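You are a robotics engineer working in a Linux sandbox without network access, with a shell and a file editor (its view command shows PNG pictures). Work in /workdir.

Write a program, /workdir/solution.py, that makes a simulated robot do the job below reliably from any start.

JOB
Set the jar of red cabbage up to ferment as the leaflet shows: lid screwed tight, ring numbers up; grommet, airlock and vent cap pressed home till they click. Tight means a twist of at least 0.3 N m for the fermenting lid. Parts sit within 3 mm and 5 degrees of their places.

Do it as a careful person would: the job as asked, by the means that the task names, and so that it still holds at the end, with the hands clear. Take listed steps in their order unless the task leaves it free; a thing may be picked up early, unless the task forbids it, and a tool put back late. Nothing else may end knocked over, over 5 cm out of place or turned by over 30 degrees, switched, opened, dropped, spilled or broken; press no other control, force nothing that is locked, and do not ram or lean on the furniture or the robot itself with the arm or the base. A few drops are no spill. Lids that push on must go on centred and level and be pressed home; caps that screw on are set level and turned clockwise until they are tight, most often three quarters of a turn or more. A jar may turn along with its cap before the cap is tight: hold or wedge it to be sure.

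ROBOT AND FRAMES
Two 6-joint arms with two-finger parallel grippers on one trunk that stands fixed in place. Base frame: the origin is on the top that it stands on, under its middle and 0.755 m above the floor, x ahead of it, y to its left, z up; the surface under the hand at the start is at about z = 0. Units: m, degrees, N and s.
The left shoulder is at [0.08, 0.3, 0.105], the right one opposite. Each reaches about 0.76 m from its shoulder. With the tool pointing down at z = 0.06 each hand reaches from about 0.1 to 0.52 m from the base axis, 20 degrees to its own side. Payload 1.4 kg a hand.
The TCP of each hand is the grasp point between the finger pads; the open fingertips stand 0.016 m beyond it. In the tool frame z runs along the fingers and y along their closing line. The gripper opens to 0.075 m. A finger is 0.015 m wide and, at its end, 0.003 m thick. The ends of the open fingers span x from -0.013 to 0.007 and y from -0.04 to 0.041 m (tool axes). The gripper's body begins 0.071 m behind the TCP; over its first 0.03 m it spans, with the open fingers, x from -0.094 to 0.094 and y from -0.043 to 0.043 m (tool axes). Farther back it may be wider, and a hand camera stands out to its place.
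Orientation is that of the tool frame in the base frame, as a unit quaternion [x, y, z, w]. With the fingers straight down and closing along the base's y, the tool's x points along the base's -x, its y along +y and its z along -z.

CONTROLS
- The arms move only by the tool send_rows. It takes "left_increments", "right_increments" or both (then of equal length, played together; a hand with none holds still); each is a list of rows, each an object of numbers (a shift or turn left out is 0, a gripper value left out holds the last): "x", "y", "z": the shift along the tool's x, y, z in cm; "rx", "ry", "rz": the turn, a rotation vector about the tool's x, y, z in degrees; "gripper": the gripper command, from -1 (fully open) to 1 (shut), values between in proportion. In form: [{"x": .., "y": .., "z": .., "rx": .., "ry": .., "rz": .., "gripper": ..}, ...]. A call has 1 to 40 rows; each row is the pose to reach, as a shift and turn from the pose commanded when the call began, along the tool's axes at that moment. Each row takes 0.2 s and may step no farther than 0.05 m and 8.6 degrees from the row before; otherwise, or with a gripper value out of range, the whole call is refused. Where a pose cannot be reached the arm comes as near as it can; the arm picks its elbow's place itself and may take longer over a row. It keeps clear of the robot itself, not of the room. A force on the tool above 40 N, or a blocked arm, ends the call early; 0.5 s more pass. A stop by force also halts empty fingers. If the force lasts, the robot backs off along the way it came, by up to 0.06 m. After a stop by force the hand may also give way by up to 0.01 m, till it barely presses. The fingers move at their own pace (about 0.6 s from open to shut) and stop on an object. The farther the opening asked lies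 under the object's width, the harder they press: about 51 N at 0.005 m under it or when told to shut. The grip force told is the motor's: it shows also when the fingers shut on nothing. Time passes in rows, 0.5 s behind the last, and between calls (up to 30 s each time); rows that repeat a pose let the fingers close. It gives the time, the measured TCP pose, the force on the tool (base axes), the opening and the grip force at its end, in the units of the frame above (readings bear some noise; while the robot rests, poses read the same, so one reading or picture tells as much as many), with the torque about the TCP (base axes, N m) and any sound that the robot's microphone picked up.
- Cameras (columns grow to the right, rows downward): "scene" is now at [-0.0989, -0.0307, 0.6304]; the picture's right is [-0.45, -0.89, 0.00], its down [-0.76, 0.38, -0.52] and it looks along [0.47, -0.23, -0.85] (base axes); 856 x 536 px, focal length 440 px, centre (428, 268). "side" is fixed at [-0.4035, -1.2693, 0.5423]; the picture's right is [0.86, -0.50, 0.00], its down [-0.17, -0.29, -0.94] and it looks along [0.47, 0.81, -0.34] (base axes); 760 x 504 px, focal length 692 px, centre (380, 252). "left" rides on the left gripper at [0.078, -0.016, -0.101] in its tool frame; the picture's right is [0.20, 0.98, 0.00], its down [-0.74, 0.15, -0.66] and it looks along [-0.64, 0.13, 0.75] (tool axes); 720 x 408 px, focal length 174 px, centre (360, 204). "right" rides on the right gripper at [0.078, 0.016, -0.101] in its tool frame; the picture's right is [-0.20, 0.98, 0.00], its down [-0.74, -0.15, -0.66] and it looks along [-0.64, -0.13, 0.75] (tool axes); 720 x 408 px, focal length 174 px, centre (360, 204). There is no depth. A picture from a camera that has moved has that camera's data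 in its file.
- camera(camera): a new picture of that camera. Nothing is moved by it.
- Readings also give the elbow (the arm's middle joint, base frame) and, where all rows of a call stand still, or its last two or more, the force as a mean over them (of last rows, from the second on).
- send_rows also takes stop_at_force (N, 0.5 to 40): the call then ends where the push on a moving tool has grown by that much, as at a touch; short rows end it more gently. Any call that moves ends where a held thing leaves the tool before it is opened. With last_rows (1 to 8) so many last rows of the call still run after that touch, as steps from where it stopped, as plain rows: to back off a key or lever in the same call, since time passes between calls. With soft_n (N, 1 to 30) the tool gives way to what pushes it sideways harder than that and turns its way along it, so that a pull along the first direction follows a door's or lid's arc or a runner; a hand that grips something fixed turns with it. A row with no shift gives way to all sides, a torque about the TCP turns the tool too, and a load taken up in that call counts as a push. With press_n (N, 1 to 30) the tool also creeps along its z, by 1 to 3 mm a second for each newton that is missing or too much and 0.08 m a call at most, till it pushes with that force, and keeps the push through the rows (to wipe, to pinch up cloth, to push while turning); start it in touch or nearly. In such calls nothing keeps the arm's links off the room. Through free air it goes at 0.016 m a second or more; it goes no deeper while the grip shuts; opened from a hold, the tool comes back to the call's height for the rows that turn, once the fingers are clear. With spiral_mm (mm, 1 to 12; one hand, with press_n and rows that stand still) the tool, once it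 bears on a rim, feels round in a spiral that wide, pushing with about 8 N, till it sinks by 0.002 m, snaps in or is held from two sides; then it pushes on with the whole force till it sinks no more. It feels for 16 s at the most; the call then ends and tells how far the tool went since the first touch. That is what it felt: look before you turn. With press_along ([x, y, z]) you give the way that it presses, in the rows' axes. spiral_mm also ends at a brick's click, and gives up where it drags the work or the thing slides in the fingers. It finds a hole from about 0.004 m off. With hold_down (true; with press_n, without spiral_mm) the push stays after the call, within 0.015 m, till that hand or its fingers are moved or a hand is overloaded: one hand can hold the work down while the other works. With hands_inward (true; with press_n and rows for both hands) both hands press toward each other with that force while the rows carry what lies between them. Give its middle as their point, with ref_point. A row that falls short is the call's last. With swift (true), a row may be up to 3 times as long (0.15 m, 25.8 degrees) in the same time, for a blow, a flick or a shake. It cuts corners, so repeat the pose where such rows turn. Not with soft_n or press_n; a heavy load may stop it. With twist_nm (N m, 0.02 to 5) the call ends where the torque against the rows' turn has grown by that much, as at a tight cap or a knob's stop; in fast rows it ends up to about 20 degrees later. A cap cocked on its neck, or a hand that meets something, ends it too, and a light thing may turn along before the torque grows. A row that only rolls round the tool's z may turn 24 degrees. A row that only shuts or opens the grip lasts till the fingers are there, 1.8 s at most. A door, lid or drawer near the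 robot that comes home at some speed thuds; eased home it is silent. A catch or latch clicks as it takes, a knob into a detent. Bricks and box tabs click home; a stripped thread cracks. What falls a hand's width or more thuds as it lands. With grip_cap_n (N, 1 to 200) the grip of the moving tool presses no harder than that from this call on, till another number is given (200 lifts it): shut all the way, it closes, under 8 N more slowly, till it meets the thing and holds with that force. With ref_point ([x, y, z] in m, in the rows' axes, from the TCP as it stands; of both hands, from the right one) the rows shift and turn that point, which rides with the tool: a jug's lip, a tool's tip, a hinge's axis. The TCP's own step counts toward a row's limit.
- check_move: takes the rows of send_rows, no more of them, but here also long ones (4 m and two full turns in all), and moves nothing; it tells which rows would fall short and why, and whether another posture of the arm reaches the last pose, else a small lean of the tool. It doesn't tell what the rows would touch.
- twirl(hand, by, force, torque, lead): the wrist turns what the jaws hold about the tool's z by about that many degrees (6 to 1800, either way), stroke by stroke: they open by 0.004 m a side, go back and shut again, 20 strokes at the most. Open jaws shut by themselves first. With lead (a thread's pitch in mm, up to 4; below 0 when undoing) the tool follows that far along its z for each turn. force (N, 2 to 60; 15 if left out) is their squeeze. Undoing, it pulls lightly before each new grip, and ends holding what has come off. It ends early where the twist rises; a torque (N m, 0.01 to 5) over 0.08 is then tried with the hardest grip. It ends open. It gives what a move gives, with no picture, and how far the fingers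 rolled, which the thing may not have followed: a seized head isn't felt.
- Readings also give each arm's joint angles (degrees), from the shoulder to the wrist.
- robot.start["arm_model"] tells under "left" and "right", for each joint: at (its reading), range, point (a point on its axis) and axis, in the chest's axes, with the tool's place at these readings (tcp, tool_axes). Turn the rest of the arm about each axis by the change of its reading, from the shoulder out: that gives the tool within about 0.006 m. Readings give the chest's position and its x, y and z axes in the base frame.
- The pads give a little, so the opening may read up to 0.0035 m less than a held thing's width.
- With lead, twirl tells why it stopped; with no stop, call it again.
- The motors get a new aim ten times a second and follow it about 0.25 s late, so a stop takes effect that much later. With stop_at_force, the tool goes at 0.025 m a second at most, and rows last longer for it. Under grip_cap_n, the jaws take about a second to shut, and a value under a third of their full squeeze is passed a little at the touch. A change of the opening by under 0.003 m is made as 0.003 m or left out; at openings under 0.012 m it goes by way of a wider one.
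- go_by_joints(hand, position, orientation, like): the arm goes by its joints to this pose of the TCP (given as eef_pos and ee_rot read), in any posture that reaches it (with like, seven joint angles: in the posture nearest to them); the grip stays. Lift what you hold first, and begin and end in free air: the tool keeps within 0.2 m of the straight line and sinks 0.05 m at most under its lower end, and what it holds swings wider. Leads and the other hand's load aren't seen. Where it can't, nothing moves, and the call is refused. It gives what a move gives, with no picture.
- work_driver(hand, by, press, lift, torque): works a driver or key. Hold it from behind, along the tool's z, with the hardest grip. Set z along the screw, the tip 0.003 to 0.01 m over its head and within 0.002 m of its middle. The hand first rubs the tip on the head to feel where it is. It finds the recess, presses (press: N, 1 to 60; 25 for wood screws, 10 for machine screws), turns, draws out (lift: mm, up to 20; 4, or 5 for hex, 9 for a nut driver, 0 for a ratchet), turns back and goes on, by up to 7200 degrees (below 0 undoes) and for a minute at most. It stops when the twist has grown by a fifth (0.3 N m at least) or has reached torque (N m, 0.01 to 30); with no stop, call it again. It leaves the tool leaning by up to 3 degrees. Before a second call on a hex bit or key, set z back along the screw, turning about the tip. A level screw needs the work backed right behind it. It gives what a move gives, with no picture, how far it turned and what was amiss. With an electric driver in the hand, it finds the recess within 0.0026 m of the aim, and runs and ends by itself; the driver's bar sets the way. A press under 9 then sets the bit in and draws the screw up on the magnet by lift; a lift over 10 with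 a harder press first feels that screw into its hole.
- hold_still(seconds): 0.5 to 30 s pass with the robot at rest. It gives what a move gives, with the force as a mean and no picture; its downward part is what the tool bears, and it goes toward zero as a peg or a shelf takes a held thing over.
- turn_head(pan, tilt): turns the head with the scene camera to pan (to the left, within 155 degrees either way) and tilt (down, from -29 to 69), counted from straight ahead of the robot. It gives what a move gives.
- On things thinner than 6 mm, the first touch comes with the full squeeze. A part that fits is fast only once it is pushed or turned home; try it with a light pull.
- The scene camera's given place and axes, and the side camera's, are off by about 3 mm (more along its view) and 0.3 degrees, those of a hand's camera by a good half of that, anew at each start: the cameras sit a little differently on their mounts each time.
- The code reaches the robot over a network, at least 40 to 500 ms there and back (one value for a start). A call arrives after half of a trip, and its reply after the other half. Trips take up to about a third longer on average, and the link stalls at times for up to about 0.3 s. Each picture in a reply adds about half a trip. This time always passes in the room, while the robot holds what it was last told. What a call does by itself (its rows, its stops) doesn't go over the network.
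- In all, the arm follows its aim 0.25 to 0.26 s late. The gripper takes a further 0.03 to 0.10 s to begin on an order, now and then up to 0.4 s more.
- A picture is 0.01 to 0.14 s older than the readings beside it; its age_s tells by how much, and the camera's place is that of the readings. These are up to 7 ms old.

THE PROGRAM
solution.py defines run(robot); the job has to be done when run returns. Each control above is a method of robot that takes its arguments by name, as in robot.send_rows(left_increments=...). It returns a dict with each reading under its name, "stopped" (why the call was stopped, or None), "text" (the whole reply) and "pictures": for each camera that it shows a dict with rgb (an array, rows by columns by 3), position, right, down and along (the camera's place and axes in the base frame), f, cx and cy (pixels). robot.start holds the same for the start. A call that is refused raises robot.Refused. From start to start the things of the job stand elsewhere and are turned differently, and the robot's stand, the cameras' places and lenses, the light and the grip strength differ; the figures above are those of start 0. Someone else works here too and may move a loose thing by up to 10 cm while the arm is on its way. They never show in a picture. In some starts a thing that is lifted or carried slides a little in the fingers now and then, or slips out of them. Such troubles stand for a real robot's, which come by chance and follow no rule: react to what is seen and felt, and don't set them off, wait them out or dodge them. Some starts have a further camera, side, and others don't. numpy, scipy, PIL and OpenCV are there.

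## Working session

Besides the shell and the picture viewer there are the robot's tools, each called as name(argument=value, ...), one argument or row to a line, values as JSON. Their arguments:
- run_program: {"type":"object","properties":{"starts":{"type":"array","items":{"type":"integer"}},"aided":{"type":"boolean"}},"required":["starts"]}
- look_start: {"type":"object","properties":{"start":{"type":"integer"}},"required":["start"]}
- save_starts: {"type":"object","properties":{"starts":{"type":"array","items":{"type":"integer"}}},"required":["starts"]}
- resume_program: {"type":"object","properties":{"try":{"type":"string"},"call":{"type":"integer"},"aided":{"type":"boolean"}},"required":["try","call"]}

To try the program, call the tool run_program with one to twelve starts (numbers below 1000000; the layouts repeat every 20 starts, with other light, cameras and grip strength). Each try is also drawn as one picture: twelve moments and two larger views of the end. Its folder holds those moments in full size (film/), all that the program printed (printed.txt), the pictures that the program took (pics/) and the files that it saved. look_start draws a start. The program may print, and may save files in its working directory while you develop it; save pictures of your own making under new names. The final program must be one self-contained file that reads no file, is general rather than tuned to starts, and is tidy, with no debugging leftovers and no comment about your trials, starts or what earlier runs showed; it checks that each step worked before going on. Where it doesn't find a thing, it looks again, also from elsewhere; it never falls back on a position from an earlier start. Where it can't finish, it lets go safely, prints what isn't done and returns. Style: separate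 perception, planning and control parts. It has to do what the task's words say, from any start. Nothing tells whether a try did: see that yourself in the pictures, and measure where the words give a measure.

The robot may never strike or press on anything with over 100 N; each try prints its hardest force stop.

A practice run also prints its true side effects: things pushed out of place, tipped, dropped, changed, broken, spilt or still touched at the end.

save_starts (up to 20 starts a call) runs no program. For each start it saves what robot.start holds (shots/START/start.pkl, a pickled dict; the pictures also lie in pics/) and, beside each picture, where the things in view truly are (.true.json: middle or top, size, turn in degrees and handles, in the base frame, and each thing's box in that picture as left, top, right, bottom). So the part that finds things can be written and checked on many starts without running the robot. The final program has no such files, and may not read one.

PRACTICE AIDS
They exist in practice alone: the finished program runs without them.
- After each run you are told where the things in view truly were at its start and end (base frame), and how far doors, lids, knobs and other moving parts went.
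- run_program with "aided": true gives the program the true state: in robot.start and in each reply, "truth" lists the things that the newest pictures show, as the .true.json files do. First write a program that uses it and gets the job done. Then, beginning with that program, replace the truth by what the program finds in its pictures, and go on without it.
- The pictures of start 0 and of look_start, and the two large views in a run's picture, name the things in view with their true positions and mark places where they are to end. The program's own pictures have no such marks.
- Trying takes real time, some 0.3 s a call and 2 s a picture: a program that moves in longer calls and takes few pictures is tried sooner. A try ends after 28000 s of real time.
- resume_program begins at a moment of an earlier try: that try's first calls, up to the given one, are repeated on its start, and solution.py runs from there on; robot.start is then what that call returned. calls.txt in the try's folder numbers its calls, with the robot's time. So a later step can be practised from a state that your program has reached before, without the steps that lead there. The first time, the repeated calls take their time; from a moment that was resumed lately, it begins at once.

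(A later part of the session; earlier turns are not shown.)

```bash
cd /workdir; cat src/p4_parts.py
```

```text
# ======================================================================================
# Perception: finding and measuring the parts
# ======================================================================================

SWELL = 0.5  # Pixels by which blur and shading may make a whole outline look wider or narrower.


def likeness(part, rgb):
    """How much (0 to 1) colours look like the part rather than like its surroundings."""
    colours = Colour.of(rgb)
    other = np.minimum(np.minimum(*[ground.misfit(colours) for ground in GROUNDS]) + 1, 14)
    return 1 / (1 + np.exp(np.minimum((part.colour.misfit(colours) - other) / 2, 30)))


class Edges:
    """The edges of a part that should show in a view, and where in the picture they are found."""

    def __init__(self, part, T, view, others, reach):
        self.view = view
        edges = part.shape.outline(T, view.eye)
        seen = view.sees(edges[0], others)
        points, runs, outs, self.outer = (column[seen] for column in edges)
        self.shown = seen[edges[3]].mean()
        if not self.shown:
            return
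        self.local = apply(inverse(T), points)
        at, self.normal = view.across(points, runs, outs)
        self.pixel = view.depth(T[:3, 3]) / view.focal
        self.reach = max(2.0, reach / self.pixel)
        step = max(0.5, self.reach / 30)
        band = int(np.clip(2 * MM / self.pixel, 2.5, 6) / step + 1.5)
        offsets = np.arange(-np.ceil(self.reach / step) - band - 1, np.ceil(self.reach / step) + band + 1.5) * step
        rgb = view.profiles(view.image, at, self.normal, offsets)
        like = np.cumsum(likeness(part, rgb), 1)
        inside = (like[:, band - 1:-band - 1] - like[:, :-2 * band]) / (band - 1)
        outside = (like[:, 2 * band:] - like[:, band + 1:1 - band]) / (band - 1)
        change = norm(rgb[:, 2:] - rgb[:, :-2])[:, band - 1:1 - band]
        fitting = np.where(self.outer[:, None], (0.4 + 0.6 * inside) * (1 - 0.4 * outside),
                           0.25 + 0.5 * np.maximum(inside, outside))
        self.offsets = offsets[band:-band]
        self.score = np.sqrt(change / (change + 40)) * fitting
        offset, strength = peak(np.sqrt(change) * fitting, self.offsets, 0.8 * self.reach)
        self.target = at + offset[:, None] * self.normal
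        self.trust = np.clip(strength / 1.2 - 0.7, 0, 1)
        self.contrast = (inside - outside)[:, inside.shape[1] // 2]

    def rate(self, T, steps, blur):
        """How well the picture's edges would agree with the part after each of many steps from pose T."""
        shifts = steps @ self.equations(T)[1][:, :6].T
        step = self.offsets[1] - self.offsets[0]
        score = cv2.GaussianBlur(self.score.astype(np.float32), (0, 1), blur / self.pixel / step)
        index = np.clip((shifts - self.offsets[0]) / step + 0.5, 0, len(self.offsets) - 1).astype(int)
        return score[np.arange(len(score)), index].mean(1) * self.shown

    def equations(self, T):
        """Misses in pixels, and their change with the part's pose and with the camera's."""
        points = apply(T, self.local)
        slope = self.view.slope(points, self.normal)
        rows = np.c_[slope, np.cross(points - T[:3, 3], slope), -slope, np.cross(slope, points - self.view.eye)]
        return dot(self.target - self.view.project(points), self.normal), rows


class Sighting:
    """Where a part is taken to be, and how well pictures bear that out.

    `match` is the share of its outline that has the part's colour on the inside only, `sharp` the
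    share that lies on an edge of the picture, and `shown` how many whole outlines were in sight.
    `seen` is its pose with the error of one camera's pose left in, so that it cancels for that hand.
    For a part that is `held`, `cov` is the doubt of how it lies in that hand.
    """

    def __init__(self, part, T, cov, held=False):
        self.part, self.T, self.seen, self.cov, self.held = part, T, T, cov, held
        self.match = self.sharp = self.shown = self.surprise = 0.0
        self.views, self.ends_told = [], False

    @property
    def place(self):
        return self.T[:3, 3]

    @property
    def axis(self):
        return self.T[:3, 2]

    @property
    def solid(self):
        return Solid(self.part.shape, self.T)

    @property
    def quality(self):
        return (0.4 * self.match + 0.6 * self.sharp) * min(1.0, 0.5 + self.shown / 2)

    def judge(self, found):
        self.edges = found  # DEV
        if found:
            weights = [edges.shown / edges.pixel for edges in found]
            fits = [edges.trust * (np.abs(edges.equations(self.T)[0]) < 0.9) for edges in found]
            self.shown = sum(edges.shown for edges in found)
            self.match = np.average([edges.contrast[edges.outer].mean() for edges in found], weights=weights)
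            self.sharp = np.average([fit.mean() for fit in fits], weights=weights)


def roughly(guess, views, others=()):
    """The pose, of those that the guess allows, at which most of the part's edges show in the views."""
    rng = np.random.default_rng(0)
    found = [Edges(guess.part, guess.T, view, others, 14 * MM) for view in views]
    found = [edges for edges in found if edges.shown > 0.08]
    mean, spread, prior = np.zeros(6), guess.cov, np.linalg.inv(guess.cov)
    for blur in (1.2, 0.8, 0.5) if found else ():
        steps = rng.multivariate_normal(mean, spread, 700)
        score = sum(edges.rate(guess.T, steps, blur * MM) for edges in found) / sum(edges.shown for edges in found)
        elite = steps[np.argsort(0.002 * dot(steps, steps @ prior) - score)[:15]]
        mean, spread = elite[:8].mean(0), np.cov(elite.T) + 0.1 * spread
    return Sighting(guess.part, nudged(guess.T, mean), guess.cov)


def fit_parts(guesses, views, others=(), reaches=(3, 2, 1.2, 1), starts=()):
    """Fits the poses of parts, and of the cameras too, to the parts' edges in the views. It begins at
    the guesses and the views' poses, or at the starts. The first part may ride with the first camera."""
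    sightings = [Sighting(guess.part, guess.T, guess.cov) for guess in guesses]
    cameras = [copy.copy(view) for view in views]
    unknowns, firsts = sightings + cameras, list(guesses) + list(views)
    for unknown, T in zip(unknowns, starts):
        unknown.T = T
    prior, links = block_diag(*[np.linalg.inv(first.cov) for first in firsts]), np.eye(6 * len(firsts))
    if guesses[0].held:
        links[:6, 6 * len(guesses):6 * len(guesses) + 6] = -carried(guesses[0].place - views[0].eye)

    def strays():
        aims = [first.T for first in firsts]
        if guesses[0].held:
            aims[0] = cameras[0].T @ inverse(views[0].T) @ aims[0]
        return np.concatenate([difference(aim, now.T) for aim, now in zip(aims, unknowns)])

    for reach in reaches:
        found = []
        for i, sighting in enumerate(sightings):
            rest = [other.solid for other in sightings if other is not sighting] + list(others)
            for j, camera in enumerate(cameras, len(sightings)):
                edges = Edges(sighting.part, sighting.T, camera, rest, reach * MM)
                if edges.shown > 0.08:
                    found.append((sighting, edges, np.r_[6 * i:6 * i + 6, 6 * j:6 * j + 6]))
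        for _ in range(3):
            information, pull = links.T @ prior @ links, links.T @ prior @ strays()
            for sighting, edges, index in found:
                misses, rows = edges.equations(sighting.T)
                weight = edges.trust * robust_weight(misses, 0.6 * edges.reach) / (0.4 * edges.reach) ** 2
                outer = weight * edges.outer
                weights = np.diag(weight) - np.outer(outer, outer) / (outer.sum() + SWELL ** -2)
                information[np.ix_(index, index)] += rows.T @ weights @ rows
                pull[index] += rows.T @ weights @ misses
            for unknown, step in zip(unknowns, np.linalg.solve(information, pull).reshape(-1, 6)):
                unknown.T = nudged(unknown.T, step)
    cov = np.linalg.inv(information)
    for i, sighting in enumerate(sightings):
        sighting.judge([edges for owner, edges, _ in found if owner is sighting])
        sighting.cov, sighting.surprise = cov[6 * i:6 * i + 6, 6 * i:6 * i + 6], strays() @ prior @ strays()
        sighting.seen, sighting.views = views[0].T @ inverse(cameras[0].T) @ sighting.T, cameras
    return sightings


def aligned(view, marks, others):
    """The view, shifted across its line of sight to where the most edges of some landmarks show."""
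    shifts = np.transpose(grid(*[np.arange(-7, 7.1, 0.5) * MM] * 2))
    steps = np.c_[shifts @ along_axis(view.eye, marks[-1].place - view.eye)[:3, :2].T, np.zeros((len(shifts), 3))]
    score, shown = 0, 1e-9
    for mark in marks:
        edges = Edges(mark.part, mark.T, view, [other.solid for other in marks if other is not mark] + others, 9 * MM)
        if edges.shown > 0.08:
            score, shown = score + edges.rate(mark.T, steps, 0.6 * MM), shown + edges.shown
    view = copy.copy(view)
    view.T = nudged(view.T, -steps[(score / shown - 0.002 * np.square(norm(shifts) / (2 * MM))).argmax()])
    return view


def gauge(guess, marks, views, others):
    """Fits a part together with landmarks on the jar, which set the frame. The cameras may be off by
    more than they think, and the part by more than its guess allows, so the fit is begun thrice."""
    def merit(sightings):
        weights = [mark.shown + 0.01 for mark in sightings[1:]]
        return (sightings[0].quality + np.average([mark.sharp for mark in sightings[1:]], weights=weights)
                - 0.002 * sightings[0].surprise)

    views = [copy.copy(view) for view in views]
    for view in views:
        view.cov = view.cov + spread_of(1.5 * MM, 0.15 * DEG)
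    shifted = [aligned(view, marks, [guess.solid] + others) for view in views]
    start = shifted[0].T @ inverse(views[0].T) @ guess.T if guess.held else guess.T
    wide = Sighting(guess.part, guess.T, 9 * guess.cov, guess.held)
    rough = roughly(Sighting(guess.part, start, wide.cov), shifted, [mark.solid for mark in marks] + others)
    rest = [known.T for known in marks + shifted]
    tries = [fit_parts([first] + marks, views, others, reaches, starts) for first, reaches, starts in (
        (guess, (4, 3, 2, 1.2, 1), ()), (guess, (3, 2, 1.2, 1), [start] + rest), (wide, (3, 2, 1.2, 1), [rough.T] + rest))]
    say("    merits", np.array([merit(sightings) for sightings in tries]))  # DEV
    return tries[np.argmax([merit(sightings) - handicap for sightings, handicap in zip(tries, (0, 0, 0.06))])]


def sunk_float(views):
    """The pose of the float, if it shows pale yellow through the airlock's wall near its place."""
    T = home(FLOAT)
    steps = np.transpose(grid(*[np.arange(-4, 4.1, 0.4) * MM] * 2, np.arange(-3, 3.1, 0.75) * MM))
    falls = []
    for view in views:
        points, runs, outs, outer = FLOAT.shape.outline(T, view.eye)
        used = outer & view.sees(points) & (points[:, Z] > T[Z, 3] - 6 * MM)
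        if used.any():
            smooth = cv2.GaussianBlur(view.image, (0, 0), 0.7) + 6
            yellow = np.log(smooth[..., :2].mean(-1) / smooth[..., 2])
            band = view.across(points[used], runs[used], outs[used])[1] * MM * view.focal / view.depth(T[:3, 3])
            at = view.project(points[used] + steps[:, None])
            falls.append(np.clip(view.sample(yellow, at - band) - view.sample(yellow, at + band), -0.1, 0.15))
    score = np.hstack(falls).mean(1) if falls else np.zeros(len(steps))
    say("    sunk float %.3f" % score.max(), steps[score.argmax()] / MM)  # DEV
    return pose(steps[score.argmax()]) @ T if score.max() > 0.035 else None


def toppled(shape, T, inset):
    """The pose near T in which a shape lies still on the board, on the table or across the board's edge.
    Where it is nearly in balance, its tilt is left as it is."""
    axis, centre = T[:3, Z], apply(T, [shape.centre_of_mass])[0]
    hinge = unit(np.cross(UP, axis))
    if abs(axis[Z]) > np.cos(35 * DEG):
        hinge = np.eye(3)[1 - (np.abs(centre[:2]) - BOARD_HALF).argmax()]
    outward = np.cross(hinge, UP)
    tilt, changes = np.round(np.arctan2(axis @ outward, axis[Z]) / DEG) * DEG, np.arange(-12, 13) * DEG
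    for _ in range(3):
        poses = pose(centre, np.c_[outward, hinge, UP]) @ turn(Y, tilt + changes) @ pose(-shape.centre_of_mass)
        points = apply(poses, shape.surface)
        lifts = (ground(points, inset) - points[..., Z]).max(1)
        best = (lifts + 0.13 * shape.radius * np.abs(changes)).argmin()
        tilt += changes[best]
        if abs(changes[best]) < changes[-1]:
            break
    return pose(UP * lifts[best]) @ poses[best]


def settled(part, T):
    """The same for a part whose place is known only so well that it may be just on the board's edge or just off it."""
    near_edge = abs((np.abs(T[:2, 3]) - BOARD_HALF).max()) < part.shape.reach + 4 * MM
    return min((toppled(part.shape, T, inset * MM) for inset in ((-2, 3) if near_edge else (0,))),
               key=lambda S: abs(S[Z, 3] - T[Z, 3]) + part.shape.radius * angle_between(S[:3, Z], T[:3, Z]))


def rested(part, T, slack=4 * MM):
    """A guess that a part lies still near a pose. On even ground, that fixes its height and tilt."""
    T = settled(part, T)
    even = np.ptp(ground(apply(T, part.shape.corners * 1.1))) < 1 * MM
    height, tilt = (0.4 * MM, 0.6 * DEG) if even else (1.2 * MM, 2.5 * DEG)
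    return Sighting(part, T, spread_of((slack, slack, height), (tilt, tilt, 8 * DEG)))


def ways_to_rest(part, spot):
    """Poses in which a part can rest near a spot, each with its handicap."""
    beyond = np.abs(spot[:2]) - BOARD_HALF
    shifts = (0, -12 * MM, 12 * MM) if -12 * MM < beyond.max() < part.shape.reach + 12 * MM else (0,)
    outward = np.eye(3)[beyond.argmax()] * np.sign(spot)
    found = []
    for tilt, handicap in part.rests.items():
        for heading in np.arange(16 if np.sin(tilt) > 0.1 else 1) * np.pi / 8:
            axis, ways = Shape.revolve((np.sin(tilt), np.cos(tilt)), heading), []
            for shift in shifts:
                way = settled(part, along_axis(spot + shift * outward - axis * part.shape.centre_of_mass[Z], axis))
                if all(abs(way[Z, 3] - other[Z, 3]) > 3 * MM for other in ways):
                    ways.append(way)
            found += [(way, handicap) for way in ways]
    return found


def likeness_map(part, view):
    if part not in view.maps:
        view.maps[part] = likeness(part, cv2.GaussianBlur(view.image, (0, 0), 0.8)).astype(np.float16)
    return view.maps[part].astype(np.float32)


def covering(part, T, views, maps, others):
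    """A pose shifted level to where the part's outline best encloses its colour, and how well it does."""
    shifts = np.transpose(grid(*[np.arange(-18, 19, 3) * MM] * 2, [0]))
    score, shown = np.zeros(len(shifts)), 0.5
    for view, like in zip(views, maps):
        points, runs, outs, outer = part.shape.outline(T, view.eye)
        seen = outer & view.sees(points, others)
        if seen.any():
            band = view.across(points[seen], runs[seen], outs[seen])[1] * 2.5 * MM * view.focal / view.depth(T[:3, 3])
            at = view.project(points[seen] + shifts[:, None])
            score += (view.sample(like, at - band) - view.sample(like, at + band)).sum(1) / outer.sum()
            shown += seen.sum() / outer.sum()
    return pose(shifts[score.argmax()]) @ T, score.max() / shown


def blobs(part, view):
    """Spots on the table where the view shows a patch of about the part's colour and size."""
    mask = (likeness_map(part, view) > 0.5).astype(np.uint8)
    mask = cv2.morphologyEx(cv2.morphologyEx(mask, cv2.MORPH_CLOSE, np.ones((3, 3))), cv2.MORPH_OPEN, np.ones((3, 3)))
    _, _, stats, centres = cv2.connectedComponentsWithStats(mask)
    rays = np.c_[(centres[1:] - view.centre) / view.focal, np.ones(len(centres) - 1)]
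    depth = (BOARD_TOP + 6 * MM - view.eye[2]) / np.minimum(rays @ view.T[2, :3], -1e-3)
    spots = view.eye + depth[:, None] * rays @ view.T[:3, :3].T
    area = stats[1:, cv2.CC_STAT_AREA] * (depth / view.focal) ** 2 / norm(rays)
    share = area / (np.pi * part.shape.radius * max(part.shape.radius, part.shape.height / 2))
    fits = (share > 0.2) & (share < 2.5) & (np.abs(spots[:, :2]) < WORK_AREA).all(1) & view.sees(spots, SCREENS[1:])
    return spots[fits], np.exp(-np.log(share[fits]) ** 2)


def sharpest(views, point, count, others=()):
    """The views that show a point best, each from another direction."""
    points = point + np.r_[np.eye(3), -np.eye(3)[:2]] * 12 * MM
    worth = np.array([view.sees(points, others).mean() ** 2 * view.focal / norm(point - view.eye) * (view.fit > 0.5)
                      for view in views]) * np.linspace(0.8, 1, len(views))
    rays = np.array([view.eye - point for view in views])
    chosen = []
    while len(chosen) < count and worth.any():
        chosen.append(worth.argmax())
        worth *= np.clip(angle_between(rays, rays[chosen[-1]]) / (30 * DEG) - 0.1, 0, 1)
    return [views[i] for i in chosen]


def fit_resting(start, views, others):
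    """The best fit near a start of a part that lies still. It may lean on something else, though seldom."""
    part, lying = start.part, start
    for reaches in ((3, 2), (2, 1.2, 1)):
        lying = fit_parts([rested(part, lying.T)], views, others, reaches)[0]
    leaning = fit_parts([Sighting(part, start.T, spread_of(5 * MM, 8 * DEG))], views, others)[0]
    return leaning if leaning.quality > lying.quality + 0.15 and len(views) > 1 else lying


def right_way_round(part, T, view):
    """How strongly a view bears out (above zero) or belies which end of the float or ring is its top.
    The float's underside has a dark bore, and the ring's top has white numbers."""
    facing = unit(view.eye - T[:3, 3]) @ T[:3, Z]
    detail = abs(facing) * MM * view.focal / view.depth(T[:3, 3])
    radii, around = grid(np.array((2, 3.5, 5, 6, 8.5) if part is FLOAT else (19.5, 20.5, 21.5, 22.5, 23)) * MM, circle(1, 0.13))
    points = apply(T, Shape.revolve(np.c_[radii, np.full(len(radii), np.sign(facing) * part.shape.height / 2)], around))
    if detail < (0.3 if part is FLOAT else 0.6) or view.sees(points).mean() < 0.9:
        return 0.0
    red, green, blue = view.sample(view.image, view.project(points)).T + 1
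    if part is FLOAT:
        bore = radii < 7 * MM
        top = np.percentile((red + green)[bore], 15) / np.median((red + green)[~bore]) - 0.67
    else:
        top = np.ptp(np.percentile(np.log((red + 5) / (blue + 5)), (30, 95))) - 0.22
    return np.sign(facing) * detail * np.clip(top, -0.2, 0.2)


def righted(sighting, known=None):
    """The sighting, turned end over end if its views, or else an earlier sighting, call for that."""
    if sighting.part in (FLOAT, RING):
        vote = sum(right_way_round(sighting.part, sighting.T, view) for view in sighting.views)
        if known and known.ends_told:
            vote += 0.04 * sighting.axis @ known.axis
        if vote < -0.02:
            sighting.T, sighting.seen = sighting.T @ turn(X, np.pi), sighting.seen @ turn(X, np.pi)
        sighting.ends_told = abs(vote) > 0.02
    return sighting


def examine(part, views, spot, others):
    """The best fit of a part that rests near a spot, whichever way it lies."""
    maps = [cv2.GaussianBlur(likeness_map(part, view), (0, 0), max(0.5, 1.2 * MM * view.focal / view.depth(spot)))
            for view in views]
    ways = [(*covering(part, T, views, maps, others), handicap) for T, handicap in ways_to_rest(part, spot)]
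    tried, fits = [], []
    for T, _, handicap in sorted(ways, key=lambda way: way[2] - way[1]):
        if len(tried) < 7 and sum(angle_between(T[:3, Z], axis) < 30 * DEG for axis in tried) < 3:
            tried.append(T[:3, Z])
            start = roughly(Sighting(part, T, rested(part, T, 3 * MM).cov), views, others)
            fits.append((fit_resting(start, views, others), handicap))
    return righted(max(fits, key=lambda fit: fit[0].quality - fit[1])[0])


def search(part, views, others=()):
    """The best sighting of a part that rests anywhere in the views, or None."""
    spots, worth = (np.concatenate(column) for column in zip(*[blobs(part, view) for view in views]))
    for body in others:
        worth = worth * (body.distance(spots) > 0)
    best = None
    for _ in range(5):
        near = norm(spots[:, None] - spots) < 15 * MM
        if not worth.any() or (best and best.quality > 0.7):
            break
        group = near[(near @ worth * (worth > 0)).argmax()]
        spot = np.average(spots[group], 0, worth[group])
        worth, chosen = worth * ~group, sharpest(views, spot, 4, others)
        sighting = chosen and examine(part, chosen, spot, others)
        if sighting and sighting.quality > (best.quality if best else 0.3):
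            best = sighting
    return best


def look_over(known, view, earlier, others):
    """Fits a resting part anew in a fresh view together with earlier ones. Gives None if the fresh
    view shows that it is no longer there."""
    part, views = known.part, [view] + earlier
    guess = Sighting(part, known.T, spread_of(np.array([5, 5, 0.5]) * MM, np.array([1, 1, 6]) * DEG))
    alone = fit_parts([roughly(guess, [view], others)], [view], others)[0]
    joint = max((fit_resting(start, views, others) for start in (known, alone)), key=lambda fit: fit.quality)
    if joint.quality < 0.7:
        afresh = examine(part, views, known.place, others)
        joint = afresh if afresh.quality > joint.quality + 0.06 else joint
    fresh = fit_parts([Sighting(part, joint.T, spread_of(0.2 * MM, 0.2 * DEG))], joint.views[:1], others, (1,))[0]
    known.debug = "fresh %.2f alone %.2f sh %.1f surprise %.0f" % (fresh.quality, alone.quality, alone.shown, joint.surprise)  # DEV
    if alone.shown < 0.25 or (fresh.quality > max(0.25, alone.quality - 0.2) and joint.surprise < 40):
        return righted(joint, known)
    return righted(alone, known) if alone.quality > 0.55 else None
```

```bash
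cd /workdir; cat src/p5_plan.py
```

```text
# ======================================================================================
# Planning
# ======================================================================================

TRAVEL_GAP = 22 * MM
SELF_GAP = 7 * MM
ARMS_GAP = 14 * MM
HOVER = 65 * MM
HARDEST_PUSH = 34
PARKED = (-30, 0.22, 0.2, 16)
TURNS = np.arange(72) * 5 * DEG
WIDEST_LEAD = 27 * DEG
ROOMY, CRAMPED = (0.5 * MM, 2.5 * DEG), (-2 * MM, 1.2 * DEG)  # The least gap to things and angle to joint limits.


def skin(block, spacing):
    """Points on the edges of a block and across its faces."""
    a, b = block.corners[np.array([(t[i - 1], t[i]) for t in ConvexHull(block.corners).simplices for i in range(3)]).T]
    points = np.concatenate([block.corners] + [np.linspace(p, q, int(norm(q - p) / spacing) + 2) for p, q in zip(a, b)])
    first = np.unique(np.round(points / spacing), axis=0, return_index=True)[1]
    return points[np.union1d(first, np.arange(len(block.corners)))]


class Body:
    """An arm with its hand, and what that holds, as points that must keep clear of things."""

    FINGER = np.concatenate([points[(points[:, 2] > -12 * MM) == tip] for points, tip in
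                             ((skin(FINGERS[1], 4 * MM), True), (skin(FINGERS[1], 12 * MM), False))])
    HEEL = skin(HEEL, 12 * MM)
    HAND = np.concatenate([skin(block, 24 * MM) for block in HAND_BODY + HAND_CAMERA])
    LINKS = {i: points[points[:, 0] > (0.1 if i == 1 else -1)]
             for i, points in ((i, skin(ARM_LINKS[i], 45 * MM)) for i in (1, 2, 3))}

    def __init__(self, model, opening, held=None):
        self.model = model
        finger, heel = (points + (0, opening / 2, 0) for points in (self.FINGER, self.HEEL))
        exact = np.concatenate([finger, finger * (1, -1, 1), heel] + ([held.corners] if held else []))
        self.points = np.concatenate([exact, self.HAND])
        self.pads = np.repeat([0, 6 * MM, 10 * MM], [len(exact), len(self.HAND), sum(map(len, self.LINKS.values()))])

    def gaps(self, q, obstacles):
        """For each posture, the gap to each obstacle, to the arm itself and to the table, as far as it is small."""
        frames = self.model.chain(np.atleast_2d(q))
        points = np.concatenate([apply(frames[-1], self.points)] + [apply(frames[i], p) for i, p in self.LINKS.items()], 1)
        lows, highs, far = points.min(1), points.max(1), 40 * MM
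        gaps = np.full((len(points), len(obstacles) + 2), far - 10 * MM)
        gaps[:, -1] = np.minimum(gaps[:, -1], (points[..., 2] - self.pads).min(1))
        for i in (0, 1):
            own = ARM_LINKS[i].distance(apply(inverse(frames[i]) @ frames[-1], self.HAND)).min(1)
            gaps[:, -2] = np.minimum(gaps[:, -2], own - SELF_GAP)
        for k, obstacle in enumerate(obstacles):
            low, high = obstacle.corners.min(0) - far, obstacle.corners.max(0) + far
            close = np.flatnonzero(((lows < high) & (highs > low)).all(1))
            i, j = np.nonzero(((points[close] > low) & (points[close] < high)).all(-1))
            np.minimum.at(gaps[:, k], close[i], obstacle.distance(points[close[i], j]) - self.pads[j])
        return gaps

    def cost(self, poses, obstacles, least_gap=ROOMY[0], least_margin=ROOMY[1]):
        """How awkward each series of tool poses is, by nearness to joint limits and obstacles."""
        q = self.model.joints_for(poses)
        margin = self.model.arm.margin(q).min(1)
        cost, able = np.full(len(q), np.inf), margin > least_margin
        if able.any():
            gaps = self.gaps(q[able].reshape(-1, 6), obstacles).reshape(able.sum(), q.shape[1], -1).min(1)
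            crowding = np.exp(-np.maximum(gaps, least_gap) / (5 * MM)).sum(1)
            cost[able] = np.where(gaps.min(1) > least_gap, 2 * crowding + 2 * np.exp(-margin[able] / (8 * DEG)), np.inf)
        return cost + 0.3 * np.square(np.nan_to_num(q[:, 0, 4:])).sum(1)


def between(arm, a, b, spacing):
    """Postures on the straight way from one to another, evenly and closely enough to check."""
    tools = arm.forward(np.linspace(a, b, 8))
    length = max(norm(np.diff(tools[:, :3, 3], axis=0)).sum(), 0.13 * np.abs(b - a).max())
    return np.linspace(a, b, int(length / spacing) + 2)


def waypoints(start, goal, spread, rng):
    """Postures to try on the way between two: near either with the arm raised, and at random between them."""
    ends = np.repeat([start, goal], 40, 0)
    raised = ends - rng.uniform(0, 1, (80, 1)) * (0, 2 * spread, 0, 0, 0, 0) + rng.normal(size=(80, 6)) * spread / 3
    share = np.clip(rng.uniform(-0.3, 1.3, (240, 1)), 0, 1)
    anywhere = start + share * (goal - start) + rng.normal(size=(240, 6)) * spread * np.array([1, 1, 1, 1, 0.5, 0.5])
    return rng.permutation(np.r_[raised, anywhere])


def route(body, start, goal, obstacles, rng):
    """Postures between which the arm can go straight from start to goal, or None."""
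    arm = body.model.arm
    nodes = np.array([start, goal])
    at_ends, ends = body.gaps(nodes, obstacles) - 2 * MM, arm.forward(nodes)[:, :3, 3]

    def clear(i, j, gap):
        """Near an end that has less than the gap, it is enough that the room grows."""
        postures = between(arm, nodes[i], nodes[j], 12 * MM)
        gone = norm(arm.forward(postures)[:, None, :3, 3] - ends)
        need = np.minimum((at_ends + gone[..., None] * (gap - 0.6 * TRAVEL_GAP) / (35 * MM)).min(1), gap)
        return all((body.gaps(postures[some], obstacles) >= need[some]).all() for some in (slice(1, None, 4), slice(None)))

    if clear(0, 1, TRAVEL_GAP):
        return nodes
    for spread, gap in ((15, 1), (30, 1), (20, 0.8), (45, 0.8), (12, 0.6), (30, 0.6)):
        tried, gap = waypoints(start, goal, spread * DEG, rng), gap * TRAVEL_GAP
        tried = tried[arm.margin(tried) > 4 * DEG]
        nodes = np.concatenate([nodes[:2], tried[body.gaps(tried, obstacles).min(1) > gap + 5 * MM][:70]])
        lengths = norm((nodes[:, None] - nodes) * (1, 1, 1, 0.7, 0.5, 0.3)) + 0.1
        checked = set()
        for _ in range(250):
            before = dijkstra(lengths, indices=0, return_predecessors=True)[1]
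            if before[1] < 0:
                break
            way = [1]
            while way[0]:
                way.insert(0, before[way[0]])
            for i, j in zip(way, way[1:]):
                if (i, j) not in checked and not clear(i, j, gap):
                    lengths[i, j] = lengths[j, i] = np.inf
                    break
                checked.add((i, j))
            else:
                return nodes[way]
    return None


def eased(count):
    """Shares of a way, one a row, that gather and lose speed gently."""
    rows = np.arange(1, count + 1)
    speeds = np.minimum(np.minimum(rows, rows[::-1]), 3)
    return np.cumsum(speeds) / speeds.sum()


def paced(arm, a, b, stride):
    """Postures, one a row, on the straight way from one to another."""
    shares = np.linspace(0, 1, 25)
    tools = arm.forward(a + shares[:, None] * (b - a))
    steps = inverse(tools[:-1]) @ tools[1:]
    gone = np.r_[0, np.cumsum(np.maximum(norm(steps[:, :3, 3]), 0.3 * norm(spin_vector(steps[:, :3, :3]))) + 1e-9)]
    return a + np.interp(eased(int(gone[-1] / stride) + 3) * gone[-1], gone, shares)[:, None] * (b - a)


def straight(A, B, stride):
    """Poses, one a row, on the straight line from one to another."""
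    step = difference(B, A)
    length = max(norm(step[:3]), 0.2 * norm(step[3:]))
    return np.array([nudged(A, share * step) for share in eased(int(length / stride) + 3)])


def standing(model, side, heading, reach, height, lean, roll=0, swing=0):
    """A posture by the tool's heading inward from its shoulder, its reach, height and lean (degrees)."""
    inward = DEG if side == "right" else -DEG
    place = model.arm.foot * (1, 1, 0) + (reach * np.cos(heading * inward), reach * np.sin(heading * inward), height)
    return model.arm.joints_for(pose(place) @ turn(Z, (heading + swing) * inward) @ turn(Y, np.pi - lean * DEG)
                                @ turn(Z, roll * inward))


def clearing(model, q, opening=FULL_OPENING):
    """The room that the other arm has to leave to an arm in a posture."""
    return [block.grown(ARMS_GAP) for block in model.blocks(q, opening)]


def beside(models, side):
    """The room that an arm has to leave to the other one while that is parked."""
    other = SIDES[1 - SIDES.index(side)]
    return clearing(models[other], standing(models[other], other, *PARKED))


def hold_at(part, lean, height, depth):
    """A part's pose in the tool frame when its axis crosses the pads at a lean, a height over its foot
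    and a depth beyond the TCP."""
    down = np.array([np.sin(lean), 0, np.cos(lean)])
    return pose((2 * MM, 0, depth) + down * (height - part.shape.height / 2)) @ turn(Y, np.pi + lean)


def hold_of(part, lean, tips):
    """The same, by the height of the fingertips over its foot."""
    depth = 10 * MM if abs(lean) < 45 * DEG else np.clip(19.5 * MM - part.shape.radius, 7 * MM, 10 * MM)
    return hold_at(part, lean, tips + ((FINGERTIP - (2 * MM, 0, depth)) @ (np.sin(lean), 0, np.cos(lean))).max(), depth)


def pinched(hold):
    """The nearest hold with the part's axis midway between the pads, where they force it to be."""
    axis = unit(hold[:3, Z] * (1, 0, 1))
    return pose(hold[:3, 3] * (1, 0, 1)) @ turn(Y, np.arctan2(axis[X], axis[Z]))


def working_holds(step):
    """Holds with which a part can be put in its place, each with its width between the fingers and a cost."""
    return [(hold_of(step.part, lean, tips), step.width, 0.15 * i + 0.6 * j)
            for i, lean in enumerate(step.leans) for j, tips in enumerate(step.tips)]


def carrying_holds(part):
    """Holds that may serve to carry a part to a better spot, likewise."""
    leans, holds = np.arange(-180, 180, 12) * DEG, []
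    for number, (width, low, high) in enumerate(part.waists):
        heights = np.linspace(low + 1.5 * MM, high - 1.5 * MM, 5 if high - low > 20 * MM else 3)
        for lean, height, depth in itertools.product(leans, heights, (7 * MM, 11.5 * MM)):
            off_middle = abs(2 * height - low - high) / (high - low)
            holds.append((hold_at(part, lean, height, depth), width, 0.6 * number + 0.5 * off_middle + (depth > 10 * MM)))
    if part in (GROMMET, FLOAT):
        holds += [(pose((2 * MM, 0, depth * MM)) @ turn(X, angle * DEG), part.shape.height, depth / 5 - 1)
                  for angle in (-90, 90) for depth in (8, 12)]
    if part is RING:
        inner, outer = part.shape.section[:2, 0]
        holds += [(pose((0, sign * (inner + outer) / 2, 0)) @ hold_at(part, lean, height, 10 * MM), outer - inner, 0.5)
                  for lean in leans for sign in (-1, 1) for height in [part.shape.height * (np.cos(lean) > 0)]
                  if abs(np.cos(lean)) > 0.7]
    return holds


def tool_for(part_pose, hold, like):
    """The tool pose that gives a held part a pose, turned about the part's axis to be most like another."""
    rest = inverse(part_pose) @ like @ hold
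    return part_pose @ turn(Z, np.arctan2(rest[1, 0] - rest[0, 1], rest[0, 0] + rest[1, 1])) @ inverse(hold)


def backed(tool, distance):
    """Tool pose(s) lifted as straight up as can be without a shift along the fingers' closing line."""
    closing = tool[..., :3, Y]
    return pose(tool[..., :3, 3] + distance * unit(UP - closing * closing[..., 2:]), tool[..., :3, :3])


def way_out(body, tool, distance, obstacles):
    """The tool pose, upward or straight back, to which a hand best draws away from what is near, or None."""
    up = backed(tool, 1.0)[:3, 3] - tool[:3, 3]
    share, tilt = grid(np.linspace(0, 1, 5), np.array([0, 7, -7, 14, -14, 21]) * DEG)
    ways, gone = unit(up + share[:, None] * (-tool[:3, Z] - up)), np.linspace(0.25, 1, 4)
    tools = pose(tool[:3, 3] + ways[:, None] * gone[:, None] * distance, tool[:3, :3]) @ turn(Y, np.outer(tilt, gone))
    cost = body.cost(tools, obstacles, -8 * MM, 0.6 * DEG) + 3 * np.abs(tilt)
    return tools[cost.argmin(), -1] if np.isfinite(cost.min()) else None


class Grasp:
    """Fingers round a resting part: of which hand, how the part lies between them, how wide it is
    there, the tool's pose and the opening."""

    def __init__(self, side, hold, width, tool=None, opening=None, cost=np.inf):
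        self.side, self.hold, self.width, self.tool, self.opening, self.cost = side, hold, width, tool, opening, cost

    def resembles(self, other):
        return (self.side == other.side and norm(difference(self.hold, other.hold) / np.repeat([4 * MM, 15 * DEG], 3)) < 1
                and angle_between(self.tool[:3, Y], other.tool[:3, Y]) < 30 * DEG)


def cheapest(grasps):
    return sorted((grasp for grasp in grasps if np.isfinite(grasp.cost)), key=lambda grasp: grasp.cost)


def best_grasp(side, model, hold, width, solid, obstacles, limits=ROOMY):
    """The least awkward turn about a resting part's axis from which to take it with a given hold."""
    tools = solid.T @ turn(Z, TURNS) @ inverse(hold)
    tips = apply(tools, np.r_[FINGERTIP + (0, width / 2, 0), FINGERTIP - (0, width / 2, 0)])
    tools = tools[(tools[:, Z, Z] < -0.5) & ((tips[..., Z] - ground(tips)).min(1) > limits[0])]
    best = Grasp(side, hold, width)
    for spare, surcharge in ((18 * MM, 0), (9 * MM, 0.7)) if len(tools) else ():
        opening = min(FULL_OPENING, width + spare)
        ways = np.stack([backed(tools, distance) for distance in (0, 20 * MM, HOVER)], 1)
        cost = Body(model, opening).cost(ways, obstacles + [solid], *limits) + surcharge + 4 * np.square(tools[:, Z, Y])
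        if cost.min() < best.cost:
            best = Grasp(side, hold, width, tools[cost.argmin()], opening, cost.min())
    return best


def deepest(step, hold):
    """How far down the fingers take a part."""
    tips = apply(inverse(hold), FINGERTIP)[:, Z].min() + step.part.shape.height / 2
    return step.entry - (tips - 3 * MM) if step.finish == "drop" else step.seat


def clockwise_runs(able):
    """For each of the turns, how many of the next ones clockwise are possible."""
    runs = np.zeros(len(able))
    for _ in range(len(able)):
        runs = np.where(able, np.roll(runs, 1) + 1, 0)
    return runs


def strength(model, tools, point):
    """How hard a point of the tool can push down from each pose: the joints have to be aimed ahead for that."""
    q = model.joints_for(tools)
    lead = model.torques(q, point, -UP) / STIFFNESS
    spare = np.where(lead > 0, model.arm.high - q, q - model.arm.low) - 2 * DEG
    return np.clip(np.nan_to_num((np.minimum(spare, WIDEST_LEAD) / (np.abs(lead) + 1e-9)).min(-1)), 0, HARDEST_PUSH)


def best_placing(model, step, hold, base_pose, obstacles):
    """The tool pose with which a held part is best brought home, and what that costs."""
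    heights = (deepest(step, hold), step.entry + 14 * MM)
    tools = np.stack([step.goal(base_pose, h) @ turn(Z, TURNS) @ inverse(hold) for h in heights], 1)
    cost = Body(model, step.width + 8 * MM).cost(tools, obstacles, -0.5 * MM)
    if step.finish == "screw":
        runs = np.minimum(clockwise_runs(np.isfinite(cost)) * TURNS[1], 200 * DEG)
        cost = np.where(runs > 60 * DEG, 0.3 * cost + 200 * DEG - runs, np.inf)
    if step.part is AIRLOCK:
        cost += np.maximum(0, 26 - strength(model, tools[:, 0], hold[:3, 3])) / 5
    return tools[cost.argmin(), 0], cost.min()


def slanted(tool, foot, axis, low, angle, shift):
    """A tool pose tilted about a point of the tool frame, so that one side dips along an axis,
    and shifted toward that side."""
    middle = apply(tool, [foot])[0]
    return pose(middle + shift * low, spin(angle * np.cross(axis, low))) @ pose(-middle) @ tool


def plan_pressing(models, step, part_pose, obstacles, shunned=()):
    """How both fingertips of a hand best bear on a part's top, or None."""
    options = []
    for side, lean in itertools.product(SIDES, np.array([10, 18, 26, 34, 42, 50, 58, -15, -30, -45]) * DEG):
        down = np.array([np.sin(lean), 0, np.cos(lean)])
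        touch = FINGERTIP[(FINGERTIP @ down).argmax()]
        hold = pose(touch + down * step.part.shape.height / 2) @ turn(Y, np.pi + lean)
        tools = part_pose @ turn(Z, TURNS) @ inverse(hold)
        cost = Body(models[side], step.crown).cost(np.stack([tools, backed(tools, 20 * MM)], 1), obstacles)
        cost += abs(lean) + (HARDEST_PUSH - strength(models[side], tools, touch)) / 4
        options.append(Grasp(side, hold, step.crown, tools[cost.argmin()], step.crown, cost.min()))
        options[-1].cost += 2 * sum(options[-1].resembles(other) for other in shunned)
    return next(iter(cheapest(options)), None)


def resting_places(part, obstacles):
    """Poses in which a part can rest on the roomiest spots of the board: as it is to end, or on its side."""
    obstacles = [obstacle for obstacle in obstacles if obstacle is not BOARD]
    spots = np.transpose(grid(np.arange(-70, 71, 10), np.arange(-260, 261, 10), [BOARD_TOP / MM + 10])) * MM
    gaps = np.min([obstacle.distance(spots) for obstacle in obstacles], 0)
    gaps = np.minimum(np.minimum(gaps, 0.6 * (norm(spots[:, :2]) - 50 * MM)), 60 * MM) - 0.05 * norm(spots)
    tilts = [tilt for tilt in part.rests if tilt < 150 * DEG and (tilt == 0 or tilt > 80 * DEG)]
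    axes = [Shape.revolve((np.sin(tilt), np.cos(tilt)), heading) for tilt in tilts for heading in TURNS[::6 if tilt else 72]]
    poses = []
    for _ in range(6):
        spot = spots[gaps.argmax()]
        gaps[norm(spots - spot) < 60 * MM] = -np.inf
        for axis in axes:
            T = along_axis(spot, axis)
            T = pose(UP * (BOARD_TOP - apply(T, part.shape.surface)[:, Z].min())) @ T
            if min(obstacle.distance(apply(T, part.shape.corners)).min() for obstacle in obstacles) > 12 * MM:
                poses.append(T)
    return poses


class Planner:
    """Finds how a step's part gets to its place: straight, or by way of a better spot. Grasps like
    the shunned ones count as worse."""

    DETOUR = 30

    def __init__(self, models, step, base_pose, obstacles, shunned=()):
        self.models, self.step, self.base_pose, self.obstacles, self.shunned = models, step, base_pose, obstacles, shunned
        self.in_the_way = {side: obstacles + beside(models, side) for side in SIDES}
        self.holds, self.placing_costs, self.onward_costs = working_holds(step), {}, {}

    def places(self):
        return resting_places(self.step.part, self.obstacles)

    def grasp(self, side, hold, width, T, limits):
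        return best_grasp(side, self.models[side], hold, width, Solid(self.step.part.shape, T), self.in_the_way[side], limits)

    def grasps(self, holds, T, limits):
        """The ways to take the part from a pose with some holds, best first."""
        found = []
        for side, (hold, width, surcharge) in itertools.product(SIDES, holds):
            grasp = self.grasp(side, hold, width, T, limits)
            if np.isfinite(grasp.cost):
                grasp.cost += surcharge + 2 * sum(grasp.resembles(other) for other in self.shunned)
                found.append(grasp)
        return cheapest(found)

    def transfer(self, T, limits=ROOMY):
        """The best grasp after which the part can be put in its place, or None."""
        grasps = self.grasps(self.holds, T, limits)
        for grasp in grasps:
            key = grasp.side, grasp.hold.tobytes()
            if key not in self.placing_costs:
                self.placing_costs[key] = best_placing(self.models[grasp.side], self.step, grasp.hold, self.base_pose,
                                                       self.obstacles)[1]
            grasp.cost += self.placing_costs[key]
        return next(iter(cheapest(grasps)), None)

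    def onward_cost(self, T):
        """What it costs to bring the part to its place from a spot."""
        if T.tobytes() not in self.onward_costs:
            onward = self.transfer(T)
            self.onward_costs[T.tobytes()] = onward.cost if onward else self.DETOUR + 10 * angle_between(T[:3, Z], UP)
        return self.onward_costs[T.tobytes()]

    def setting_down(self, held, limits=CRAMPED):
        """How the part is best set down from the grasp that holds it, or None."""
        ways = [(self.grasp(held.side, held.hold, held.width, T, limits), T) for T in self.places]
        ways = sorted(((way, T) for way, T in ways if np.isfinite(way.cost)),
                      key=lambda pair: pair[0].cost + 2 * angle_between(pair[1][:3, Z], UP))
        for number, (way, T) in enumerate(ways):
            way.cost += self.onward_cost(T)
            if number >= 4 and min(way.cost for way, _ in ways[:number + 1]) < self.DETOUR or number == 15:
                ways = ways[:number + 1]
                break
        return next(iter(cheapest(way for way, _ in ways)), None)

    def shifting(self, T, limits=ROOMY):
        """The best grasp with which the part can be carried to a better spot, or None."""
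        holds, options = carrying_holds(self.step.part), []
        for low, high in ((0, 0.55), (0.55, 1.2), (1.2, np.inf)):
            tried = []
            for grasp in self.grasps([hold for hold in holds if low <= hold[2] < high], T, limits):
                if len(tried) < 8 and not any(grasp.resembles(other) for other in tried):
                    tried.append(grasp)
                    way = self.setting_down(grasp, limits)
                    grasp.cost += way.cost if way else np.inf
                    if way and way.cost < self.DETOUR:
                        return grasp
            options += tried
        return next(iter(cheapest(options)), None)

    def plan(self, T):
        """The grasp to begin with, and whether the part can go straight to its place with it; or None."""
        for limits, way in itertools.product((ROOMY, CRAMPED), (self.transfer, self.shifting)):
            grasp = way(T, limits)
            if grasp:
                return grasp, way == self.transfer
        return None


def vantages(model, lens, points, line, elevation, hiding, obstacles, rng):
    """Postures, best first, from which a hand's camera sees some points well: from about an elevation
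    and, if a level line is given, along that. The lens is any view of that camera."""
    body, middle = Body(model, FULL_OPENING), points.mean(0)

    def framing(q):
        cameras = model.tool(q) @ model.lens()
        at, ahead = lens.project(points, cameras), apply(inverse(cameras), [middle])[:, 0]
        framed = ((at > 25) & (at < lens.size - 25)).all((1, 2)) & (ahead[:, Z] > 0.05)
        rays = unit(cameras[:, :3, 3] - middle)
        worth = np.exp(-np.square((np.arcsin(rays[:, Z]) - elevation) / (22 * DEG))) / np.maximum(norm(ahead), 0.12)
        return worth * framed * (model.arm.margin(q) > 6 * DEG) * (1 if line is None else np.square(rays @ line))

    def best_of(q, count):
        q = q[np.isfinite(q).all(1)]
        worth = framing(q)
        tried = np.argsort(-worth * rng.uniform(size=len(q)))[:min(count, np.count_nonzero(worth))]
        free = tried[body.gaps(q[tried], obstacles).min(1) > TRAVEL_GAP] if len(tried) else tried
        free = free[np.argsort(-worth[free])[:40]]
        for i in free:
            eye, blocks = (model.tool(q[i]) @ model.lens())[:3, 3], hiding + model.blocks(q[i], FULL_OPENING, False)
            worth[i] *= np.mean(~np.any([block.hides(eye, points) for block in blocks], 0)) ** 2
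        return q[free[np.argsort(-worth[free])]]

    count = 10000
    around, up, distance = (rng.uniform(*span, count) for span in
                            ((-np.pi, np.pi), (elevation - 14 * DEG, elevation + 20 * DEG), (0.11, 0.3)))
    eyes = middle + distance[:, None] * Shape.revolve(np.c_[np.cos(up), np.sin(up)], around)
    q = rng.uniform(-1, 1, (count, 6)) * (0, 0, 0, 45, 60, 100) * DEG + (0, 0, 0, 55 * DEG, 0, 0)
    q[:, 0] = np.arctan2(*(apply(inverse(model.base), [middle])[0] - model.arm.foot)[1::-1])
    rough = best_of(model.joints_for(pose(eyes, (model.tool(q) @ model.lens())[:, :3, :3]) @ inverse(model.lens())), 700)
    near = np.repeat(rough[:6], 150, 0)
    return np.concatenate([best_of(near + rng.normal(size=near.shape) * 5 * DEG, 400)[:3], rough])
```

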